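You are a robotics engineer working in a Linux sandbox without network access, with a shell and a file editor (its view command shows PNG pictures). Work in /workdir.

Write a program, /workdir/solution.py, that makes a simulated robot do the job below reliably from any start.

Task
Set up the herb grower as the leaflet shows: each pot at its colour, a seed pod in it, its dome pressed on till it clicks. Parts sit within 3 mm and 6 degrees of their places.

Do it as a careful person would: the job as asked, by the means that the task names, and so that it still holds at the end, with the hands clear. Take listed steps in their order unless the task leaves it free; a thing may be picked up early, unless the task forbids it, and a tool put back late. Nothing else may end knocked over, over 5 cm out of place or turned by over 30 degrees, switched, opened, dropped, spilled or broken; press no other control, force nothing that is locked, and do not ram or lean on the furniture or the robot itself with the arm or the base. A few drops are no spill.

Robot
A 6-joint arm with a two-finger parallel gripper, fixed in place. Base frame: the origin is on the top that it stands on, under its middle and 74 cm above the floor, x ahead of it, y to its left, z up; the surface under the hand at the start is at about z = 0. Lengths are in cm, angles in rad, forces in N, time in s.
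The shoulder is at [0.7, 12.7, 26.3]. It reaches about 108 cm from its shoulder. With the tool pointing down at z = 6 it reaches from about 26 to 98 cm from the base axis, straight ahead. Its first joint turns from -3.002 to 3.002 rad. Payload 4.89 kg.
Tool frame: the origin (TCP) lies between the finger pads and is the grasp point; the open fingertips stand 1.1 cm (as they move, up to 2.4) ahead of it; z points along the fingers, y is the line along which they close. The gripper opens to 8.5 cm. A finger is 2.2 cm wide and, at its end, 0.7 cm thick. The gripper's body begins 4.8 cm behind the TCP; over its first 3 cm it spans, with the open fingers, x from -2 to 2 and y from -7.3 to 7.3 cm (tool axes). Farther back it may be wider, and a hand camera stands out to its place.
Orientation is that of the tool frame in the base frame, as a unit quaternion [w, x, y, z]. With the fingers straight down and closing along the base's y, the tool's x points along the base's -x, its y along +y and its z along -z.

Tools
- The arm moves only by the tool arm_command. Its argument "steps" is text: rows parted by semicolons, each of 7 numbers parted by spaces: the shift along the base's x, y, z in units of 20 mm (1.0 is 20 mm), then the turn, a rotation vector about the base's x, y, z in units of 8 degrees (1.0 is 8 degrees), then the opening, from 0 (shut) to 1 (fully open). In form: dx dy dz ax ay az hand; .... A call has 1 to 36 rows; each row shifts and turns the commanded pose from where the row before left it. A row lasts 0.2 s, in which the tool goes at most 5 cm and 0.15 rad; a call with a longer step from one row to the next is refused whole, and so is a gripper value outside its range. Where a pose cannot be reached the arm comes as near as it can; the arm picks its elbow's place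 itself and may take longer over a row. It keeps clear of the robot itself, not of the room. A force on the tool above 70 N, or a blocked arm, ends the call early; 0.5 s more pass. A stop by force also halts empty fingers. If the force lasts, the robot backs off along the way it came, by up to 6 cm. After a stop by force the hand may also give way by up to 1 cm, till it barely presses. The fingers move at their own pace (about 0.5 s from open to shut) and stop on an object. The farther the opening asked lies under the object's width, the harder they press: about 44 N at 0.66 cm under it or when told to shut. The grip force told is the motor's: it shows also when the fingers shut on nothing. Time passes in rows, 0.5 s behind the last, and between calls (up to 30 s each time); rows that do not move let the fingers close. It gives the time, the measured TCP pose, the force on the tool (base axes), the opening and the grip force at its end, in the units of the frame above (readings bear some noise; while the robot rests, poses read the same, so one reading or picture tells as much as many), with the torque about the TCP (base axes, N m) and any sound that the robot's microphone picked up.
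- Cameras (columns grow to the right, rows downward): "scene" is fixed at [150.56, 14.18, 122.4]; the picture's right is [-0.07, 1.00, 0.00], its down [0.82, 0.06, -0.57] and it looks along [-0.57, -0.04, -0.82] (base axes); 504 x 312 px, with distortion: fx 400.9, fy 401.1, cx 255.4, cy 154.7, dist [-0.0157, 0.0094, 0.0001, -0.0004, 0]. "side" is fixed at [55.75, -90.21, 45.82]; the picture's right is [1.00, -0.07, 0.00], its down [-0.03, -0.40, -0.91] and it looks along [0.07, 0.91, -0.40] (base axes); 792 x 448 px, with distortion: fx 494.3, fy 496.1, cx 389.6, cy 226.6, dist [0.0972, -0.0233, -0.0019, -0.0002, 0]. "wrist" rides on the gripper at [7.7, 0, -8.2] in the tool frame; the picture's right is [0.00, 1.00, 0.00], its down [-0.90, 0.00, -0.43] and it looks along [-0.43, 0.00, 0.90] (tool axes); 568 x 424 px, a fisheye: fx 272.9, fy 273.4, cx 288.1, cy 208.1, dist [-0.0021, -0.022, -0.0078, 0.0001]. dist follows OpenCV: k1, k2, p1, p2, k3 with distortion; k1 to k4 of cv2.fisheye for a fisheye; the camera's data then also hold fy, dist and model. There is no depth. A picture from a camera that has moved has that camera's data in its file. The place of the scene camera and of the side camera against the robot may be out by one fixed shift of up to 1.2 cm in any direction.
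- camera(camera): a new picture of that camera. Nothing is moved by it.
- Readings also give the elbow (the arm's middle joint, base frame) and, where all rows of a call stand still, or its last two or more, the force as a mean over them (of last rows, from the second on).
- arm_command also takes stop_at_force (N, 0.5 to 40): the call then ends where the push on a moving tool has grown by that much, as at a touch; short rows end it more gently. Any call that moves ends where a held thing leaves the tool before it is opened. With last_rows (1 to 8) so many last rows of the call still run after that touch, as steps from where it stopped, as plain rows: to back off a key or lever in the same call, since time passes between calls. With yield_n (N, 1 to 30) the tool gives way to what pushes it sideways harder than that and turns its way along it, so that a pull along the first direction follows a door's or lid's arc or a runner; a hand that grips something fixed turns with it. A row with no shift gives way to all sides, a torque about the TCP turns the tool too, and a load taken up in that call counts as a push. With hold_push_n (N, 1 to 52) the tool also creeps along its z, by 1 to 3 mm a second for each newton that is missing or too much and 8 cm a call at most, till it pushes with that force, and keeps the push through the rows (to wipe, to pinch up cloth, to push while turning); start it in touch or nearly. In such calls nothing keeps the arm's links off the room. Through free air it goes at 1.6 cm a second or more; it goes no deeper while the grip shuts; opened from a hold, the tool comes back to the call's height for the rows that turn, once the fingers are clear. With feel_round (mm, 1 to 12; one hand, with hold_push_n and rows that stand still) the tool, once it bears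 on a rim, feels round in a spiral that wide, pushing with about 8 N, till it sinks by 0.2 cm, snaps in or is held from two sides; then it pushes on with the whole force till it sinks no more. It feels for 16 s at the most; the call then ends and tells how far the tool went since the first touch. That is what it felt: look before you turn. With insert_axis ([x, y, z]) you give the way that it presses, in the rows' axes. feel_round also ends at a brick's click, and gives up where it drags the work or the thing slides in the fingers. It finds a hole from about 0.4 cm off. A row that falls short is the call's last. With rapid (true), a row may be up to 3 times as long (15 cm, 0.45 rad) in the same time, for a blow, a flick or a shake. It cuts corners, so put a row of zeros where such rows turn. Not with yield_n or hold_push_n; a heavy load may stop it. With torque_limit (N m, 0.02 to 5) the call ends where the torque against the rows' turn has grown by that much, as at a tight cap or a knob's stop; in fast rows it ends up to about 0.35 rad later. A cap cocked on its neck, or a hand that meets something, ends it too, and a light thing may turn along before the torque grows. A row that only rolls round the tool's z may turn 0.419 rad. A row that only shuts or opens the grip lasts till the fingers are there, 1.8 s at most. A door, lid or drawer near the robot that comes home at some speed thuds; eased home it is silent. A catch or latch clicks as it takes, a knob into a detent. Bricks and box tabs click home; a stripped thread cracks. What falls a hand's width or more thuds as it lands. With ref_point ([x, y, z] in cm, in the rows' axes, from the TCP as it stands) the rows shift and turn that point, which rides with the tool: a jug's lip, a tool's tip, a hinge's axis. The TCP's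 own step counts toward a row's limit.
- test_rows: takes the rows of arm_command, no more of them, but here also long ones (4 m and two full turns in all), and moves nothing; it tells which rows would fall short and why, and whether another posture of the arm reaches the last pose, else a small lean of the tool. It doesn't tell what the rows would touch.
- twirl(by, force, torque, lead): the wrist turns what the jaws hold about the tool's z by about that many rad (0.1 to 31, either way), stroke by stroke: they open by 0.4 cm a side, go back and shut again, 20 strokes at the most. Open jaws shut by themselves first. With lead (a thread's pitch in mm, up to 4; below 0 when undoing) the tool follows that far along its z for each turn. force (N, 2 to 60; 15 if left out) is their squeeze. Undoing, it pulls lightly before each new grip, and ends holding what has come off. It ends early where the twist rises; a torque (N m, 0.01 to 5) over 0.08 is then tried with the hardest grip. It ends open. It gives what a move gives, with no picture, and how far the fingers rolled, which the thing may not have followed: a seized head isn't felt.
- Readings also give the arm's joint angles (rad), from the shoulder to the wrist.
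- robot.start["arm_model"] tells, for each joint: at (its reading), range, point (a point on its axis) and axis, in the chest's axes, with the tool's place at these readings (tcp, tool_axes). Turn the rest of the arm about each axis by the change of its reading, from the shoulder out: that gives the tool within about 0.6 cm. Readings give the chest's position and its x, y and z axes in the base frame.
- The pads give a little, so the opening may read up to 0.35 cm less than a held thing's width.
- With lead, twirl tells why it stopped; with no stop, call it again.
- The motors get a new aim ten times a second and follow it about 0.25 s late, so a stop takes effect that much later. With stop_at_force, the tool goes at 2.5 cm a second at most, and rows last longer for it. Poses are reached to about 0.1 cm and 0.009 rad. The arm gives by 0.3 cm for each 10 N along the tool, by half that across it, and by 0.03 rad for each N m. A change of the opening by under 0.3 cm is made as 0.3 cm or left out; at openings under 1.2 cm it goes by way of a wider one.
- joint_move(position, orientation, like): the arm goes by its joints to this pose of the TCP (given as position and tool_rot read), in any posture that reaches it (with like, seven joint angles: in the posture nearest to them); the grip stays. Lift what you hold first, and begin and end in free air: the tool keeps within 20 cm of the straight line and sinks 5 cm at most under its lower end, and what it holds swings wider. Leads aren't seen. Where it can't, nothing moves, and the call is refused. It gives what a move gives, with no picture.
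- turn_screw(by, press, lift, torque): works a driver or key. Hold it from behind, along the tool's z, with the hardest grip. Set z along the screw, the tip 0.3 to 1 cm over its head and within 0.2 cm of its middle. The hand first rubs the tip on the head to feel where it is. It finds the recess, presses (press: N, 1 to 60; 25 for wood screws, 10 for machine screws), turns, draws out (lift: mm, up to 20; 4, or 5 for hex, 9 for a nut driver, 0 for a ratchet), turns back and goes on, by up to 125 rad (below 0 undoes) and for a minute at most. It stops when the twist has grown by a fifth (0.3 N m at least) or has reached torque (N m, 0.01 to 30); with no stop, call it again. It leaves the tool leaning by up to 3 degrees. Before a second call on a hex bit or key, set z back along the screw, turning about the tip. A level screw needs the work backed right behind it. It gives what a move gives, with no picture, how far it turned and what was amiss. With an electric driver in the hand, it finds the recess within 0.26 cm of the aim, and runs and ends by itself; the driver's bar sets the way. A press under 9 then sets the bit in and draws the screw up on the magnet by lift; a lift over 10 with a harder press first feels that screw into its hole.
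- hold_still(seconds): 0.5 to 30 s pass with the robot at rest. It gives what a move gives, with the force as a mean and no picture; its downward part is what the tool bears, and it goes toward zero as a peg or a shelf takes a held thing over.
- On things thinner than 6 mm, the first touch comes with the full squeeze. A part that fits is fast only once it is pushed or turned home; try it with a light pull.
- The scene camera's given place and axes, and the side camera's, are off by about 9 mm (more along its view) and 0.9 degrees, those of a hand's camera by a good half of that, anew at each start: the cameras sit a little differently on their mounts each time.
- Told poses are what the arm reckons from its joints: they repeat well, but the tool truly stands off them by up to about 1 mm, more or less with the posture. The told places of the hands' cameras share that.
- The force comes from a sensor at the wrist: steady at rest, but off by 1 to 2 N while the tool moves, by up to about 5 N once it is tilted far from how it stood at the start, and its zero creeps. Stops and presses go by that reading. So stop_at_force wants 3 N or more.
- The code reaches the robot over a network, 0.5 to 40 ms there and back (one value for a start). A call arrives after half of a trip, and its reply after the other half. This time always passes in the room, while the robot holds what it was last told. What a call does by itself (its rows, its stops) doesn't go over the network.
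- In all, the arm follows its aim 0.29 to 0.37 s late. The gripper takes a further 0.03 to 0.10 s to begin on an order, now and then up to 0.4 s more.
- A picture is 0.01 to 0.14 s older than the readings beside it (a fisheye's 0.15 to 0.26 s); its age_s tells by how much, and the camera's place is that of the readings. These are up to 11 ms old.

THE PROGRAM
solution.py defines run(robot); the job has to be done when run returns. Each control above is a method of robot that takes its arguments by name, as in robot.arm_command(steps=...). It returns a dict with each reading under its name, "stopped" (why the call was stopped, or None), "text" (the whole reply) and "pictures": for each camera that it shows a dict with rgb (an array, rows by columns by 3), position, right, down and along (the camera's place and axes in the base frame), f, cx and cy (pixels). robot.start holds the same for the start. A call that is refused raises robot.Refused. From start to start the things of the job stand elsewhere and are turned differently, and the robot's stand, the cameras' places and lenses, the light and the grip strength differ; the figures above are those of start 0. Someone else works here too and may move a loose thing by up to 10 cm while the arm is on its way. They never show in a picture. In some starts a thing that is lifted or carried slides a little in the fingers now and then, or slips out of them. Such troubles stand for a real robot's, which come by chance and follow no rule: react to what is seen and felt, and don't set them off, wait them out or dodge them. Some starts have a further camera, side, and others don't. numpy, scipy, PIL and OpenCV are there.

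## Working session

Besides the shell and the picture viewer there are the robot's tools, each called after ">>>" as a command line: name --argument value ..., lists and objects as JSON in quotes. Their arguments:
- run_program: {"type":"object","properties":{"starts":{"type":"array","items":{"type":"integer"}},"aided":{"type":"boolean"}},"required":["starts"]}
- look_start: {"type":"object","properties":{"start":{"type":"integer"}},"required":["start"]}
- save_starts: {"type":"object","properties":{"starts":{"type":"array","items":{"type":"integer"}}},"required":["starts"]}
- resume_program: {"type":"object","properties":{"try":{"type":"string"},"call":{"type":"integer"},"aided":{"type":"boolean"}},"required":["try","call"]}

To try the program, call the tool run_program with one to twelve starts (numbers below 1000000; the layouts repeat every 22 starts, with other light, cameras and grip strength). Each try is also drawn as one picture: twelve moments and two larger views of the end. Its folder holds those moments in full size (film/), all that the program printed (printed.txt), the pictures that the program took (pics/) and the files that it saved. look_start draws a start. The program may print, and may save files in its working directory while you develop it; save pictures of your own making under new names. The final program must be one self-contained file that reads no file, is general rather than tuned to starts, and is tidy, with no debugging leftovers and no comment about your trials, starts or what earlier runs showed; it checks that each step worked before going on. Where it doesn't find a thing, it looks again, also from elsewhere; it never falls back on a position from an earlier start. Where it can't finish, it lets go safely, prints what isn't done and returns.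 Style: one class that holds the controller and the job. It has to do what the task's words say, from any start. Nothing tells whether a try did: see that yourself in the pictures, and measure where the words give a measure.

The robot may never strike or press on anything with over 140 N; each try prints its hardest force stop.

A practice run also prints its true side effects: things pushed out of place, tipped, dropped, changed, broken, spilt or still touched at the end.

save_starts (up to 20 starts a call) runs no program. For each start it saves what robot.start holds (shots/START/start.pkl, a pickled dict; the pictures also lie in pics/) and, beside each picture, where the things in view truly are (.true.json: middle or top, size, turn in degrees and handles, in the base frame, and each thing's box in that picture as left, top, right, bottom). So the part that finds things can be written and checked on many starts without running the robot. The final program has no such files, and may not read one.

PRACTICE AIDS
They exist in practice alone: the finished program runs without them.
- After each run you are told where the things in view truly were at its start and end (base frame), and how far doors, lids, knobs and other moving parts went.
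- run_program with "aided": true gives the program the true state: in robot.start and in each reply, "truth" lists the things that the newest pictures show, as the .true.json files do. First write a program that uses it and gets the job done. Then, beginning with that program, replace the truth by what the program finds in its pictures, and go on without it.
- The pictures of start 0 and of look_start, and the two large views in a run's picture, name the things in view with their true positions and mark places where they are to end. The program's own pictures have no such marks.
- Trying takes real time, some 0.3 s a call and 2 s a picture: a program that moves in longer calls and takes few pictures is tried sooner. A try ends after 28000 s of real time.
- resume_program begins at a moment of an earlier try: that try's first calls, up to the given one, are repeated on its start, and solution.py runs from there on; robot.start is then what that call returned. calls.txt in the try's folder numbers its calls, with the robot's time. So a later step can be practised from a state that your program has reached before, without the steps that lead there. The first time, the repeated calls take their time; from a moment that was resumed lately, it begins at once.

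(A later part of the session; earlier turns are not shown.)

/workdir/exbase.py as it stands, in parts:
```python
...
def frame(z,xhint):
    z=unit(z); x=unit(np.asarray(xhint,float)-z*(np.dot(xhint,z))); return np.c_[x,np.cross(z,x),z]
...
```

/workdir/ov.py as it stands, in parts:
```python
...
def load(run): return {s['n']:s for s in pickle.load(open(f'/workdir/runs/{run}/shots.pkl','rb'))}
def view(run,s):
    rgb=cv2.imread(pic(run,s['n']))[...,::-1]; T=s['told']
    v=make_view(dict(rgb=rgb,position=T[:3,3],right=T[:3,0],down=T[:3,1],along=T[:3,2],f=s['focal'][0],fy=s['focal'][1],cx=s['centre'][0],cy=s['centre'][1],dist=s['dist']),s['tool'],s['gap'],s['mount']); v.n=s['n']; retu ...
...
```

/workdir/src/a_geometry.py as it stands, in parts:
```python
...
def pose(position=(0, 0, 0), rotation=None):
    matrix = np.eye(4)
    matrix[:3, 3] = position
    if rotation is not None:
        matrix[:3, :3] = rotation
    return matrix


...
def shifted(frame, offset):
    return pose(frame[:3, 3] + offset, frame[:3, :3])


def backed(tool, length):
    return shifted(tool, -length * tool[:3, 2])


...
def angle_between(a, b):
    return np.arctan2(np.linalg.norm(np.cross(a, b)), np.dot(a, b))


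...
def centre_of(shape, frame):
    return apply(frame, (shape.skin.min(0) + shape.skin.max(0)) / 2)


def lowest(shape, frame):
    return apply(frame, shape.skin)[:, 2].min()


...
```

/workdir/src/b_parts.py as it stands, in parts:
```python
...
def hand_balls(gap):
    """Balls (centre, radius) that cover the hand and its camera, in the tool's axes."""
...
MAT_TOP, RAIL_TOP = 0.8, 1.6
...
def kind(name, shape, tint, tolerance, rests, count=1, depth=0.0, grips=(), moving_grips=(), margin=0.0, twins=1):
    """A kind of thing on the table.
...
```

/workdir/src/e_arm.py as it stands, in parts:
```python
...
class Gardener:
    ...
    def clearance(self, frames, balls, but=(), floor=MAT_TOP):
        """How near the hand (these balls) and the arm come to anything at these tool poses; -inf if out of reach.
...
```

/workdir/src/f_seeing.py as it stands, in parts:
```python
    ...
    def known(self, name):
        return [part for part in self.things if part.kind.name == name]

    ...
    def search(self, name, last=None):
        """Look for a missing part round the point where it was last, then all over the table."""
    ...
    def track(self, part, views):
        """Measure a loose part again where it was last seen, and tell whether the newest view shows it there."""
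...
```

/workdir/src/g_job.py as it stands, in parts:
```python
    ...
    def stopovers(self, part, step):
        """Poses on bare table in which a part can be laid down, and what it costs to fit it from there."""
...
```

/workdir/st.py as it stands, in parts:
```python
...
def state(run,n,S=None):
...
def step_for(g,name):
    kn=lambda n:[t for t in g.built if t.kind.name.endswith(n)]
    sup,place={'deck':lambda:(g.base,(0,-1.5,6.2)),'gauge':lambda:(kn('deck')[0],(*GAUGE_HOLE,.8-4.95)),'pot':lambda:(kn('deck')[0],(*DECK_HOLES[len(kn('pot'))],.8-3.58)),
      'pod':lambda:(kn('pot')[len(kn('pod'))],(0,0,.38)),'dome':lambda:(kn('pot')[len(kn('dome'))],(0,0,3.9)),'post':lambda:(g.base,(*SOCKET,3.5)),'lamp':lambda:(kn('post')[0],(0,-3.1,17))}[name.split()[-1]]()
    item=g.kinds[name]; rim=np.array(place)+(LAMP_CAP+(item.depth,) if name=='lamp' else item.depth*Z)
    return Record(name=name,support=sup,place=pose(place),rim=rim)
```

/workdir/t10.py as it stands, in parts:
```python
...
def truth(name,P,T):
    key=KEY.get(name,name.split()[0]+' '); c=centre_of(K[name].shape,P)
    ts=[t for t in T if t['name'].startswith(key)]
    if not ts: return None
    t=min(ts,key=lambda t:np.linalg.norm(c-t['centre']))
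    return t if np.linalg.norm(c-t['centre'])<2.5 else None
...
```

```bash
cd /workdir && cat > t48.py <<'E'
from st import *
import sys
for run,n in (('024_start421',91),):
    g=state(run,n+1)
    post=g.known('post')[0]; step=step_for(g,'post')
    print(post.pose.round(2))
    T=g.stopovers(post,step)
    def why(frame):
        out=[]
        floor=np.clip(lowest(post.shape,frame),0,MAT_TOP)
        for hold in post.kind.grips:
            for tw in post.kind.twins:
                tool=frame@tw@hold.pose
                if tool[2,2]>-.25: continue
                path=[tool,backed(tool,2),backed(tool,7),shifted(tool,3*Z)]
                out.append((round(tool[2,2],2),round(abs(tool[2,1]),2),[round(g.clearance([p],hand_balls(hold.opening),[post],floor),2) for p in path],round(g.clearance([tool],hand_balls(hold.width),[post],floor),2)))
        return round(floor,2),out
    print('now',why(post.pose))
    for t in T: print(round(t.cost,2),t.pose[:3,3].round(1),t.pose[:3,2].round(2),why(t.pose))
E
python3 t48.py; cat src/d_finding.py | grep -n "^def "; sed -n '/^def settle/,/^def bare_spots/p' src/d_finding.py
```

```text
[[ 2.000e-01  6.800e-01  7.000e-01  6.355e+01]
 [ 2.000e-01  6.700e-01 -7.100e-01  1.607e+01]
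 [-9.600e-01  2.800e-01 -1.000e-02  9.900e-01]
 [ 0.000e+00  0.000e+00  0.000e+00  1.000e+00]]
now (np.float64(0.0), [(np.float64(-0.67), np.float64(0.28), [np.float64(-0.17), np.float64(1.17), np.float64(4.54), np.float64(2.83)], np.float64(0.02)), (np.float64(-0.75), np.float64(0.28), [np.float64(-0.11), np.float64(1.4), 5.0, np.float64(2.89)], np.float64(0.07))])
-2.04 [ 49.6 -16.    0.8] [1. 0. 0.] (np.float64(0.0), [(np.float64(-0.71), np.float64(0.0), [np.float64(0.3), np.float64(1.72), 5.0, np.float64(2.31)], np.float64(0.2)), (np.float64(-0.79), np.float64(0.0), [np.float64(0.38), np.float64(1.96), 5.0, np.float64(3.38)], np.float64(0.27))])
-2.46 [ 63.7 -12.7   0.8] [0.71 0.71 0.  ] (np.float64(0.0), [(np.float64(-0.71), np.float64(0.0), [np.float64(0.3), np.float64(1.72), 5.0, np.float64(3.3)], np.float64(0.2)), (np.float64(-0.79), np.float64(0.0), [np.float64(0.38), np.float64(1.96), 5.0, np.float64(3.38)], np.float64(0.27))])
-2.31 [ 70.8 -12.8   0.8] [0. 1. 0.] (np.float64(0.0), [(np.float64(-0.71), np.float64(0.0), [np.float64(0.3), np.float64(1.5), np.float64(3.56), np.float64(1.18)], np.float64(0.2)), (np.float64(-0.79), np.float64(0.0), [np.float64(0.38), np.float64(1.96), np.float64(4.46), np.float64(1.98)], np.float64(0.27))])
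-1.54 [ 69.6 -16.    0.8] [-1.  0.  0.] (np.float64(0.0), [(np.float64(-0.71), np.float64(0.0), [np.float64(0.3), np.float64(1.72), np.float64(4.08), np.float64(1.7)], np.float64(0.2)), (np.float64(-0.79), np.float64(0.0), [np.float64(0.38), np.float64(1.96), np.float64(4.74), np.float64(2.41)], np.float64(0.27))])
-2.43 [70.8  7.2  0.8] [-0. -1.  0.] (np.float64(0.0), [(np.float64(-0.71), np.float64(0.0), [np.float64(0.3), np.float64(1.72), 5.0, np.float64(3.11)], np.float64(0.2)), (np.float64(-0.79), np.float64(0.0), [np.float64(0.38), np.float64(1.96), 5.0, np.float64(3.38)], np.float64(0.27))])
-2.49 [63.3 15.9  0.8] [ 0.71 -0.71  0.  ] (np.float64(0.0), [(np.float64(-0.71), np.float64(0.0), [np.float64(0.3), np.float64(1.72), 5.0, np.float64(3.3)], np.float64(0.2)), (np.float64(-0.79), np.float64(0.0), [np.float64(0.38), np.float64(1.96), 5.0, np.float64(3.38)], np.float64(0.27))])
9:def tints(colours):
14:def likeness(item, tint):
18:def table_tint(views):
24:def unexplained(view, things):
34:def masked(view, points):
41:def from_above(views, level, region, taken):
73:def stencils(rest, yaw):
91:def guesses(item, rest, floors, views, table, region, taken, count):
112:def leaning_guesses(item, views, table, point):
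123:def thing(item, frame, shape=None, score=1.0):
127:def obstacle(name, shape, frame, margin):
131:def target(frame, cost=0.0, rim=None, approach=(3 * Z, 1.2 * Z, -0.6 * Z), force=4):
136:def tipped_targets(upright):
147:def without(items, unwanted):
151:def best_views(views, point, count):
160:def paint(part, views, table, others):
173:def misfit(part, others):
180:def match(item, shape, guess, views, table, taken, rough=False):
194:def distinct(parts):
204:def find(item, views, table, region, taken, count=1, perches=()):
211:def settle(part, views, table, taken):
223:def rest_guesses(part, eye):
240:def heaps(views, table, taken):
256:def bare_spots(views, table, outline, taken):
265:def label_tint(views, deck, x):
273:def calibrate(views, things, mount):
def settle(part, views, table, taken):
    """The best match near a rough one for a part that may have come to rest in any way."""
    shape, frame = part.kind.shape, part.pose
    angles = np.arange(8) * np.pi / 7 if shape.round else (0, 0.2, 0.4, np.pi)
    spins = [angle * frame[:3, :3] @ axis for angle in angles
             for axis in ring(1, 0, int(1 + 12 * np.sin(angle)) if shape.round else 4)[:, :3]]
    trials = [match(part.kind, shape, swung(frame, centre_of(shape, frame), spin), views, table, taken, rough=True)
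              for spin in spins]
    best = distinct([match(part.kind, part.shape, frame, views, table, taken)] + trials)[0]
    return distinct([best, match(part.kind, best.shape, best.pose, views, table, taken)])[0]


def rest_guesses(part, eye):
    """How a part may truly lie where it was seen: as seen, flat on a floor, end for end, or aslant on a mat's edge."""
    shape, middle = part.shape, centre_of(part.shape, part.pose)
    ups = [(part.pose @ twin)[:3, :3] @ rest.pose[2, :3] for rest in part.kind.rests for twin in part.kind.twins]
    flat, sight = swung(part.pose, middle, np.cross(max(ups, key=lambda up: up[2]), Z)), unit(middle - eye)
    lies = [(flat, floor, 0) for floor in FLOORS]
    if shape.round:
        lies += [(swung(flat, middle, np.pi * (X if abs(flat[2, 2]) > 0.5 else Z)), floor, 0.04) for floor in FLOORS]
        lies += [(swung(flat, middle, (0.2 + k % 2 * 0.07) * heading(k * np.pi / 12)), 0, 0.04) for k in range(24)]
    found = [(part.pose, 0.08)]
    for frame, floor, doubt in lies:
        rise = floor - lowest(shape, frame)
        if abs(rise) < (0.75 if shape.round else 0.4):
            found.append((shifted(frame, sight * rise / sight[2]), doubt))
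    return found


def heaps(views, table, taken):
    """Large coloured things that are not part of the kit, as blocks to keep clear of."""
    plan = from_above(views, 4, WORKSPACE, taken)
    gaudy = sum(weight * (np.linalg.norm((tint - table)[..., :2] - (-0.07, 0.08), axis=-1) > 0.25)
                for weight, tint in plan.layers) > 0.5
    found = []
    solid_parts = cv2.morphologyEx(np.uint8(gaudy), cv2.MORPH_OPEN, np.ones((17, 17)))
    labels = cv2.connectedComponents(np.uint8(gaudy) & cv2.dilate(solid_parts, np.ones((13, 13))))[1]
    for label in np.unique(labels[solid_parts > 0]):
        outline = cv2.convexHull(plan.points[labels == label][:, :2].copy())[:, 0]
        middle = outline.mean(0)
        shape = solid([prism(outline - middle, 0, 11, cell=0.2)], [loop(outline - middle, z, 1) for z in (0, 11)])
        found.append(obstacle("heap", shape, pose([*middle, 0]), 0.5))
    return found


def bare_spots(views, table, outline, taken):
```

```bash
cd /workdir && cat ov.py t10.py | head -80; sed -n '/^def match/,/^def settle/p' src/d_finding.py; cat src/c_camera.py
```

```text
"""overlay helper on logged runs"""
from off import *
import numpy as np, cv2
from pv import pic
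K=kit()
def load(run): return {s['n']:s for s in pickle.load(open(f'/workdir/runs/{run}/shots.pkl','rb'))}
def view(run,s):
    rgb=cv2.imread(pic(run,s['n']))[...,::-1]; T=s['told']
    v=make_view(dict(rgb=rgb,position=T[:3,3],right=T[:3,0],down=T[:3,1],along=T[:3,2],f=s['focal'][0],fy=s['focal'][1],cx=s['centre'][0],cy=s['centre'][1],dist=s['dist']),s['tool'],s['gap'],s['mount']); v.n=s['n']; return v
def draw(v,items,box=None,k=3):
    im=cv2.resize(v.rgb[...,::-1],None,fx=k,fy=k,interpolation=cv2.INTER_CUBIC)
    for shape,P,c in items:
        e=visible_edges(v,shape,P)
        for p in pixels(v,apply(P,e[:,:3])): cv2.circle(im,(int((p[0]+.5)*k),int((p[1]+.5)*k)),1,c,-1)
    if box: im=im[box[1]*k:box[3]*k,box[0]*k:box[2]*k]
    return im
def save(ims,cols=3,f='/workdir/v/a.png'):
    h=max(i.shape[0] for i in ims); w=max(i.shape[1] for i in ims); rows=-(-len(ims)//cols); o=np.zeros((rows*h,min(cols,len(ims))*w,3),np.uint8)
    for j,i in enumerate(ims): o[j//cols*h:j//cols*h+i.shape[0],j%cols*w:j%cols*w+i.shape[1]]=i
    cv2.imwrite(f,o)
if __name__=='__main__':
    ims=[]
    for a in sys.argv[1:]:
        run,n=a.split(':'); S=load(run); s=S[int(n)]; v=view(run,s); nx=S.get(int(n)+1,s)
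        items=[(K[m].shape,P,(0,255,0)) for m,P in nx['things'] if m in('deck','base')]
        h=nx['held'] or s['held']
        if h: items.append((K[h[0]].shape,s['tool']@h[1],(0,0,255)))
        ims.append(draw(v,items,(200,120,380,360)))
    save(ims)
from ov import *
KEY={'base': 'herb', 'deck': 'bamboo', 'gauge': 'water', 'lamp': 'grow l', 'post': 'lamp post', 'pod': 'peat', 'dome': 'seedling'}
def truth(name,P,T):
    key=KEY.get(name,name.split()[0]+' '); c=centre_of(K[name].shape,P)
    ts=[t for t in T if t['name'].startswith(key)]
    if not ts: return None
    t=min(ts,key=lambda t:np.linalg.norm(c-t['centre']))
    return t if np.linalg.norm(c-t['centre'])<2.5 else None
def cases(runs):
    for run in runs:
        S=load(run); prev=None
        for n in sorted(S):
            s=S[n]
            if s['held']:
                if prev is None or prev[0]!=s['held'][0]: first=s['held'][1]; k=0
                prev=s['held']; k+=1
                yield run,n,s,first,k
            else: prev=None
if __name__=='__main__':
  for run,n,s,first,k in cases(sys.argv[1:]):
    if k>2: continue
    name=s['held'][0]; P=s['tool']@first; t=truth(name,P,s['truth'])
    if t and k==2:
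        v=view(run,s); e=centre_of(K[name].shape,P)-t['centre']
        print(run[4:],n,name[:6].ljust(6),'prior err tool',np.round(e@s['tool'][:3,:3],2),'tilt',t['tilt'],round(np.degrees(angle_between(P[:3,2],Z)),1),'lean',round(np.degrees(angle_between(s['tool'][:3,2],-Z))),'score %.2f'%agreement(K[name].shape,P,[v]), 'gap',s['gap'])
def match(item, shape, guess, views, table, taken, rough=False):
    """A thing fitted to the views from a guess. Its score tells how sure that is, its rank which of two is better."""
    near, lean = best_views(views, centre_of(shape, guess), 5), 0.1 if shape.round else 0.03
    if rough:
        guess = fit(shape, guess, near, (1.5, 1.5, 1.5, 0.001, 0.001, 0.001), (5,), taken).pose
    fitted = fit(shape, guess, near, (1, 1, 0.4, lean, lean, 0.15), (2.5, 1.8, 1.3, 0.9), taken)
    part = thing(item, fitted.pose, shape)
    colour, fault = paint(part, near, table, taken), 0.25 * max(0, misfit(part, taken) - 0.4)
    part.terms = fitted.score, colour, misfit(part, taken)
    part.score = fitted.score * min(1, 0.4 + 2 * colour) - fault
    part.rank = part.score * (0.7 + colour) * (0.9 if fitted.pose[2, 2] < -0.7 else 1)
    return part


def distinct(parts):
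    """The best of these matches at each place, best first."""
    found = []
    for part in sorted(parts, key=lambda part: -part.rank):
        middle = centre_of(part.shape, part.pose)
        if all(np.linalg.norm(middle - centre_of(other.shape, other.pose)) > 2.8 for other in found):
            found.append(part)
    return found


def find(item, views, table, region, taken, count=1, perches=()):
    """The best matches for a kind of thing that rests on the table, or on something as high as one of the perches."""
    return distinct(match(item, rest.shape, guess, views, table, taken)
                    for rest in item.rests for floors in (rest.floors, perches)
                    for guess in guesses(item, rest, floors, views, table, region, taken, count + 5))


def settle(part, views, table, taken):

# ---------------------------------------------------------------- pictures

def project(view, local):
    """Pixels of points given in the camera's axes."""
    k = view.dist
    radius = np.hypot(local[..., 0], local[..., 1]) + 1e-9
    angle = np.minimum(np.arctan2(radius, local[..., 2]), 1.4)
    square = angle * angle
    scale = angle * (1 + square * (k[0] + square * (k[1] + square * (k[2] + square * k[3])))) / radius
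    return local[..., :2] * scale[..., None] * view.focal + view.centre


def pixels(view, points):
    return project(view, apply(inverse(view.eye), points))


def rays(view, pixel):
    """Directions in the base frame through these pixels."""
    flat = (np.asarray(pixel, float) - view.centre) / view.focal
    bent = np.linalg.norm(flat, axis=-1, keepdims=True) + 1e-9
    angles = np.linspace(0, 1.25, 200)
    table = project(view, np.column_stack([np.sin(angles), 0 * angles, np.cos(angles)]))[:, 0]
    angle = np.interp(bent, (table - view.centre[0]) / view.focal[0], angles)
    return np.concatenate([flat / bent * np.sin(angle), np.cos(angle)], -1) @ view.eye[:3, :3].T


def sample(image, pixel):
    pixel = np.asarray(pixel, np.float32)
    flat = pixel.reshape(-1, 2)
    padded = np.zeros((len(flat) // 1024 + 1, 1024, 2), np.float32)
    padded.reshape(-1, 2)[:len(flat)] = flat
    values = cv2.remap(image, padded, None, cv2.INTER_LINEAR)
    return values.reshape(-1, *image.shape[2:])[:len(flat)].reshape(pixel.shape[:-1] + image.shape[2:])


def free_area(view, margin):
    """The part of the picture that neither the fingers nor the rim of the lens cover."""
    height, width = view.rgb.shape[:2]
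    mask = np.zeros((height, width), np.uint8)
    cv2.circle(mask, tuple(int(c) for c in view.centre), int(view.focal[0] * 1.0), 1, -1)
    half, tip = view.gap / 2, fingertip(view.gap)
    pieces = [[(1.1, half, tip), (1.1, half + 0.7, tip), (1.1, half, tip - 3.8), (1.1, half + 0.7, tip - 3.8)],
              [(0.8, half, tip - 0.8), (0.8, half + 1.3, tip - 0.8), (0.8, half, tip - 4), (0.8, half + 1.6, tip - 4)],
              [(1.9, half + 0.1, tip - 4), (1.9, half + 1.5, tip - 4), (1.9, 0.4, -7.5), (1.9, 2.5, -7.5)],
              [(1.4, half + 0.5, tip - 4.2), (1.4, half + 3.2, tip - 4.2), (1.4, 7.4, -7.5), (1.4, 2, -7.5)]]
    for piece in pieces:
        for side in (-1, 1):
            corners = np.array(piece) * (1, side, 1)
            outline = pixels(view, apply(view.tool, np.vstack([corners, corners * (-1, 1, 1)])))
            cv2.fillConvexPoly(mask, cv2.convexHull(np.round(outline).astype(np.int32)), 0)
    mask[:1], mask[-14:], mask[:, :1], mask[:, -1:] = 0, 0, 0, 0
    return cv2.erode(mask, np.ones((2 * margin + 1, 2 * margin + 1), np.uint8)).astype(np.float32)


def told_pose(picture):
    rotation = Rotation.from_matrix(np.column_stack([picture["right"], picture["down"], picture["along"]]))
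    return pose(picture["position"], rotation.as_matrix())


def make_view(picture, tool, gap, mount):
    """A picture of the hand camera with all that is needed to measure in it."""
    told = told_pose(picture)
    view = Record(rgb=np.ascontiguousarray(picture["rgb"]), told=told, eye=told @ mount, tool=tool, gap=gap,
                  focal=np.array([picture["f"], picture["fy"]]), centre=np.array([picture["cx"], picture["cy"]]),
                  dist=np.asarray(picture["dist"], float))
    view.smooth = cv2.GaussianBlur(view.rgb.astype(np.float32), (0, 0), 0.7)
    view.slopes = [cv2.Scharr(view.smooth, cv2.CV_32F, 1 - k, k) / 32 for k in range(2)]
    view.free = free_area(view, 3)
    return view


# ---------------------------------------------------------------- fitting shapes to the edges in pictures

SIGHT_STEPS = np.array([0.12, 0.25, 0.4, 0.6, 0.85, 1.15, 1.5, 2, 2.6, 3.3, 4, 4.8, 5.6, 6.5, 7.5, 8.5, 10, 12])


def hidden_by(shape, frame, points, eye, depth):
    """Which of these points (base frame) the shape hides from the eye."""
    back = inverse(frame)
    points, eye = apply(back, points), apply(back, eye)
    sight = points[:, None] + unit(eye - points)[:, None] * SIGHT_STEPS[:, None]
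    return shape.field(sight).min(1) < -depth


def hidden(points, view, things):
    """Which of these points any of the things hides in a view."""
    covered = np.zeros(len(points), bool)
    for other in things:
        near = np.linalg.norm(points - other.pose[:3, 3], axis=1) < other.shape.reach + 5
        if near.any():
            covered[near] |= hidden_by(other.shape, other.pose, points[near], view.eye[:3, 3], 0.025)
    return covered


def visible_edges(view, shape, frame, others=()):
    """Edge samples (in the shape's axes) that this view can show."""
    eye = view.eye[:3, 3]
    edges = shape.edges(apply(inverse(frame), eye))
    edges = edges[~hidden_by(shape, frame, apply(frame, edges[:, :3]), eye, 0.025)]
    points = apply(frame, edges[:, :3])
    steep = np.abs(np.sum(unit(points - eye) * (edges[:, 3:] @ frame[:3, :3].T), 1)) > 0.97
    return edges[(sample(view.free, pixels(view, points)) > 0.99) & ~steep & ~hidden(points, view, others)]


def outline_pixels(view, frame, edges):
    """Pixels of edge samples and the edges' normals in the picture."""
    local = inverse(view.eye) @ frame
    pixel = project(view, apply(local, edges[:, :3]))
    tangent = unit(project(view, apply(local, edges[:, :3] + 0.01 * edges[:, 3:])) - pixel)
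    return pixel, tangent[:, ::-1] * (1, -1)


def edge_strength(view, pixel, normal):
    """How strong an edge with this normal is at these pixels."""
    slope_x, slope_y = sample(view.slopes[0], pixel), sample(view.slopes[1], pixel)
    across = slope_x * normal[..., :1] + slope_y * normal[..., 1:]
    along = slope_y * normal[..., :1] - slope_x * normal[..., 1:]
    return np.linalg.norm(across, axis=-1), np.linalg.norm(along, axis=-1)


def find_edges(view, pixel, normal, spread):
    """For each sample the offset along its normal to the likeliest edge, and that edge's weight."""
    offsets = np.arange(-int(4 * spread + 3), int(4 * spread + 3) + 1) * 0.5
    across, along = edge_strength(view, pixel[:, None] + normal[:, None] * offsets[:, None], normal[:, None])
    before, middle, after = across[:, :-2], across[:, 1:-1], across[:, 2:]
    clear = np.maximum(middle - 1.5 * along[:, 1:-1], 0) * ((middle > before) & (middle >= after))
    weight = clear ** 2 / (clear ** 2 + 4.0 ** 2)
    merit = weight * (clear + 1) ** 0.25 * np.exp(-0.5 * (offsets[1:-1] / (1.3 * spread)) ** 2)
    best = np.arange(len(pixel)), merit.argmax(1)
    bend = before[best] - 2 * middle[best] + after[best]
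    fine = np.clip(0.25 * (before[best] - after[best]) / np.minimum(bend, -1e-6), -0.25, 0.25)
    return offsets[1:-1][best[1]] + fine, weight[best]


def best_shift(view, pixel, normal, spread):
    """The shift in the picture that lays a whole outline best on the edges there."""
    every = len(pixel) // 250 + 1
    shifts = grid(*[np.linspace(-2 * spread, 2 * spread, 21)] * 2)
    across, along = edge_strength(view, pixel[::every] + shifts[:, None], normal[::every])
    clear = np.maximum(across - along, 0)
    return shifts[np.argmax(np.mean(clear / (clear + 6), 1) * np.exp(-np.sum(shifts ** 2, 1) / (6 * spread) ** 2))]


def edge_terms(view, frame, edges, spread):
    """Offsets to the edges found, their weights, and how they change with the pose and with the camera's mount."""
    pixel, normal = outline_pixels(view, frame, edges)
    if spread > 3:
        offset, weight = normal @ best_shift(view, pixel, normal, spread), np.ones(len(pixel))
    else:
        offset, weight = find_edges(view, pixel, normal, spread)
        weight = weight / (1 + (offset / (0.7 * spread)) ** 2) ** 2
    points = apply(frame, edges[:, :3])
    local = apply(inverse(view.eye), points)
    slope = np.column_stack([np.sum((project(view, local + 0.01 * axis) - pixel) * normal, 1) / 0.01
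                             for axis in np.eye(3)])
    pull = slope @ view.eye[:3, :3].T
    by_pose = np.hstack([pull, np.cross(points - frame[:3, 3], pull)])
    by_mount = np.hstack([-slope, np.cross(slope, local)])
    return offset, weight, by_pose, by_mount


def nudged(frame, step):
    return pose(frame[:3, 3] + step[:3], turn(step[3:]) @ frame[:3, :3])


def fit(shape, guess, views, slack, spreads=(4, 2.5, 1.5, 1, 0.8), others=()):
    """Fit a shape's pose to the views; slack is how far (shift x, y, z, turn x, y, z) the guess may be off."""
    stiffness = np.diag(1 / np.square(slack)) if np.ndim(slack) == 1 else slack
    frame = guess
    for spread in spreads:
        seen = [(view, visible_edges(view, shape, frame, others)) for view in views]
        for _ in range(2):
            error = np.concatenate([frame[:3, 3] - guess[:3, 3], turn_vector(frame[:3, :3] @ guess[:3, :3].T)])
            matrix, vector = stiffness.copy(), -stiffness @ error
            for view, edges in seen:
                if len(edges):
                    offset, weight, by_pose, _ = edge_terms(view, frame, edges, spread)
                    weighted = by_pose.T * weight / (2 * spread) ** 2
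                    matrix, vector = matrix + weighted @ by_pose, vector + weighted @ offset
            frame = nudged(frame, np.linalg.solve(matrix, vector))
    return Record(pose=frame, score=agreement(shape, frame, views, others))


def best_fit(shape, trials, views, slack, spreads=(4, 2.5, 1.5, 1, 0.8), others=()):
    """The best of the fits from several guesses, each given with the lead in score that it needs to be believed."""
    matches = [(fit(shape, guess, views, slack, spreads, others), doubt) for guess, doubt in trials]
    return max(matches, key=lambda entry: entry[0].score - entry[1])[0]


def agreement(shape, frame, views, others=()):
    """The share of a shape's edges that the views confirm."""
    total, count = 0.0, 0
    for view in views:
        edges = visible_edges(view, shape, frame, others)
        if len(edges):
            offset, weight = find_edges(view, *outline_pixels(view, frame, edges), 0.8)
            total, count = total + np.sum(weight * np.exp(-0.5 * (offset / 0.9) ** 2)), count + len(edges)
    return total / (count + 5)
```

```bash
cd /workdir && cat > t49.py <<'E'
"""after each logged spot: pose as noted vs after a track on the close views"""
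from st import *
import sys,re
for run in sys.argv[2:]:
    S=load(run); last=None
    for l in open(f'runs/{run}/log.txt'):
        m=re.search(r'(pic|\. )',l)
        mm=re.search(r' c(\d+) +spot (.*?) \(.*-> True',l)
        if not mm or not re.search(sys.argv[1],mm.group(2)): continue
        call=int(mm.group(1)); name=mm.group(2)
        ns=[n for n in sorted(S) if S[n]['call']<=call][-3:]
        if ns[-1]+1 not in S: continue
        g=state(run,ns[-1]+1,S); part=[t for t in g.things if t.kind.name==name][-1]
        vs=[view(run,S[n]) for n in ns]
        t=truth(name,part.pose,S[ns[-1]]['truth'])
        def d(P):
            up=np.abs(P[2,:3]); e=centre_of(part.shape,P)-t['centre'] if t else np.zeros(3)
            return 'roll %.2f tilt %.1f err %s'%(min(up[:2]) if not part.shape.round else 0,np.degrees(angle_between(P[:3,2],Z)),e.round(2))
        a=d(part.pose); ok=g.track(part,vs)
        print(run,ns[-1],name,'true tilt',t and t['tilt'],'|',a,'|',ok,d(part.pose),flush=True)
E
grep -m3 " spot " runs/024_start421/log.txt; for r in 421 426 434; do python3 t49.py post 024_start$r > v/t49_$r.txt 2>&1 & done; wait; cat v/t49_4*.txt
```

```text
 804.6 c431    spot post (pic86,pic87,pic88) -> True 
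 878.2 c462    spot post (pic94,pic95,pic96) -> True 
 951.1 c493    spot post (pic102,pic103,pic104) -> True 
024_start421 91 post true tilt 90 | roll 0.28 tilt 90.3 err [0.29 0.07 0.13] | True roll 0.01 tilt 90.1 err [ 0.15 -0.09 -0.01]
024_start421 99 post true tilt 90 | roll 0.32 tilt 90.1 err [0.3  0.16 0.12] | True roll 0.01 tilt 90.1 err [ 0.13 -0.03 -0.01]
024_start421 107 post true tilt 90 | roll 0.33 tilt 90.0 err [0.29 0.12 0.12] | True roll 0.01 tilt 90.1 err [ 0.13 -0.06 -0.02]
024_start421 115 post true tilt 90 | roll 0.30 tilt 90.1 err [0.24 0.11 0.12] | True roll 0.01 tilt 90.1 err [ 0.08 -0.06 -0.01]
024_start421 123 post true tilt 90 | roll 0.33 tilt 89.9 err [0.28 0.1  0.11] | True roll 0.01 tilt 90.1 err [ 0.11 -0.08 -0.02]
024_start421 131 post true tilt 90 | roll 0.33 tilt 89.8 err [0.27 0.14 0.14] | True roll 0.01 tilt 90.1 err [ 0.1  -0.04 -0.01]
024_start421 139 post true tilt 90 | roll 0.32 tilt 90.0 err [0.31 0.14 0.11] | True roll 0.01 tilt 90.1 err [ 0.14 -0.04 -0.02]
024_start426 100 post true tilt 90 | roll 0.31 tilt 89.8 err [ 0.19 -0.15 -0.  ] | True roll 0.01 tilt 90.3 err [-0.01  0.05 -0.06]
024_start426 108 post true tilt 90 | roll 0.33 tilt 90.3 err [0.22 0.22 0.11] | True roll 0.01 tilt 90.1 err [ 0.03  0.03 -0.02]
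024_start426 116 post true tilt 90 | roll 0.32 tilt 90.2 err [0.19 0.22 0.09] | True roll 0.01 tilt 90.1 err [-0.    0.03 -0.03]
024_start426 124 post true tilt 90 | roll 0.33 tilt 90.2 err [0.21 0.23 0.09] | True roll 0.01 tilt 90.2 err [ 0.01  0.04 -0.04]
024_start426 132 post true tilt 90 | roll 0.29 tilt 90.2 err [0.2  0.19 0.05] | True roll 0.01 tilt 90.2 err [ 0.03  0.02 -0.05]
024_start426 140 post true tilt 90 | roll 0.32 tilt 90.2 err [0.19 0.28 0.06] | True roll 0.01 tilt 90.2 err [-0.01  0.08 -0.03]
024_start426 148 post true tilt 90 | roll 0.32 tilt 90.2 err [0.16 0.21 0.03] | True roll 0.01 tilt 90.2 err [-0.04  0.02 -0.04]
024_start434 103 post true tilt 90 | roll 0.27 tilt 90.4 err [ 0.12  0.13 -0.  ] | True roll 0.00 tilt 90.3 err [-0.05 -0.03 -0.06]
024_start434 111 post true tilt 90 | roll 0.27 tilt 90.4 err [0.09 0.05 0.03] | True roll 0.00 tilt 90.3 err [-0.07 -0.12 -0.06]
024_start434 119 post true tilt 90 | roll 0.26 tilt 90.3 err [ 0.15  0.12 -0.02] | True roll 0.00 tilt 90.3 err [-0.02 -0.04 -0.06]
024_start434 127 post true tilt 90 | roll 0.28 tilt 90.5 err [0.16 0.11 0.03] | True roll 0.01 tilt 90.3 err [-0.02 -0.06 -0.05]
024_start434 135 post true tilt 90 | roll 0.26 tilt 90.2 err [0.05 0.1  0.02] | True roll 0.00 tilt 90.2 err [-0.11 -0.06 -0.05]
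024_start434 143 post true tilt 90 | roll 0.27 tilt 90.3 err [0.07 0.11 0.  ] | True roll 0.00 tilt 90.2 err [-0.11 -0.06 -0.05]
024_start434 151 post true tilt 90 | roll 0.27 tilt 90.4 err [0.11 0.12 0.01] | True roll 0.00 tilt 90.3 err [-0.06 -0.04 -0.06]
```

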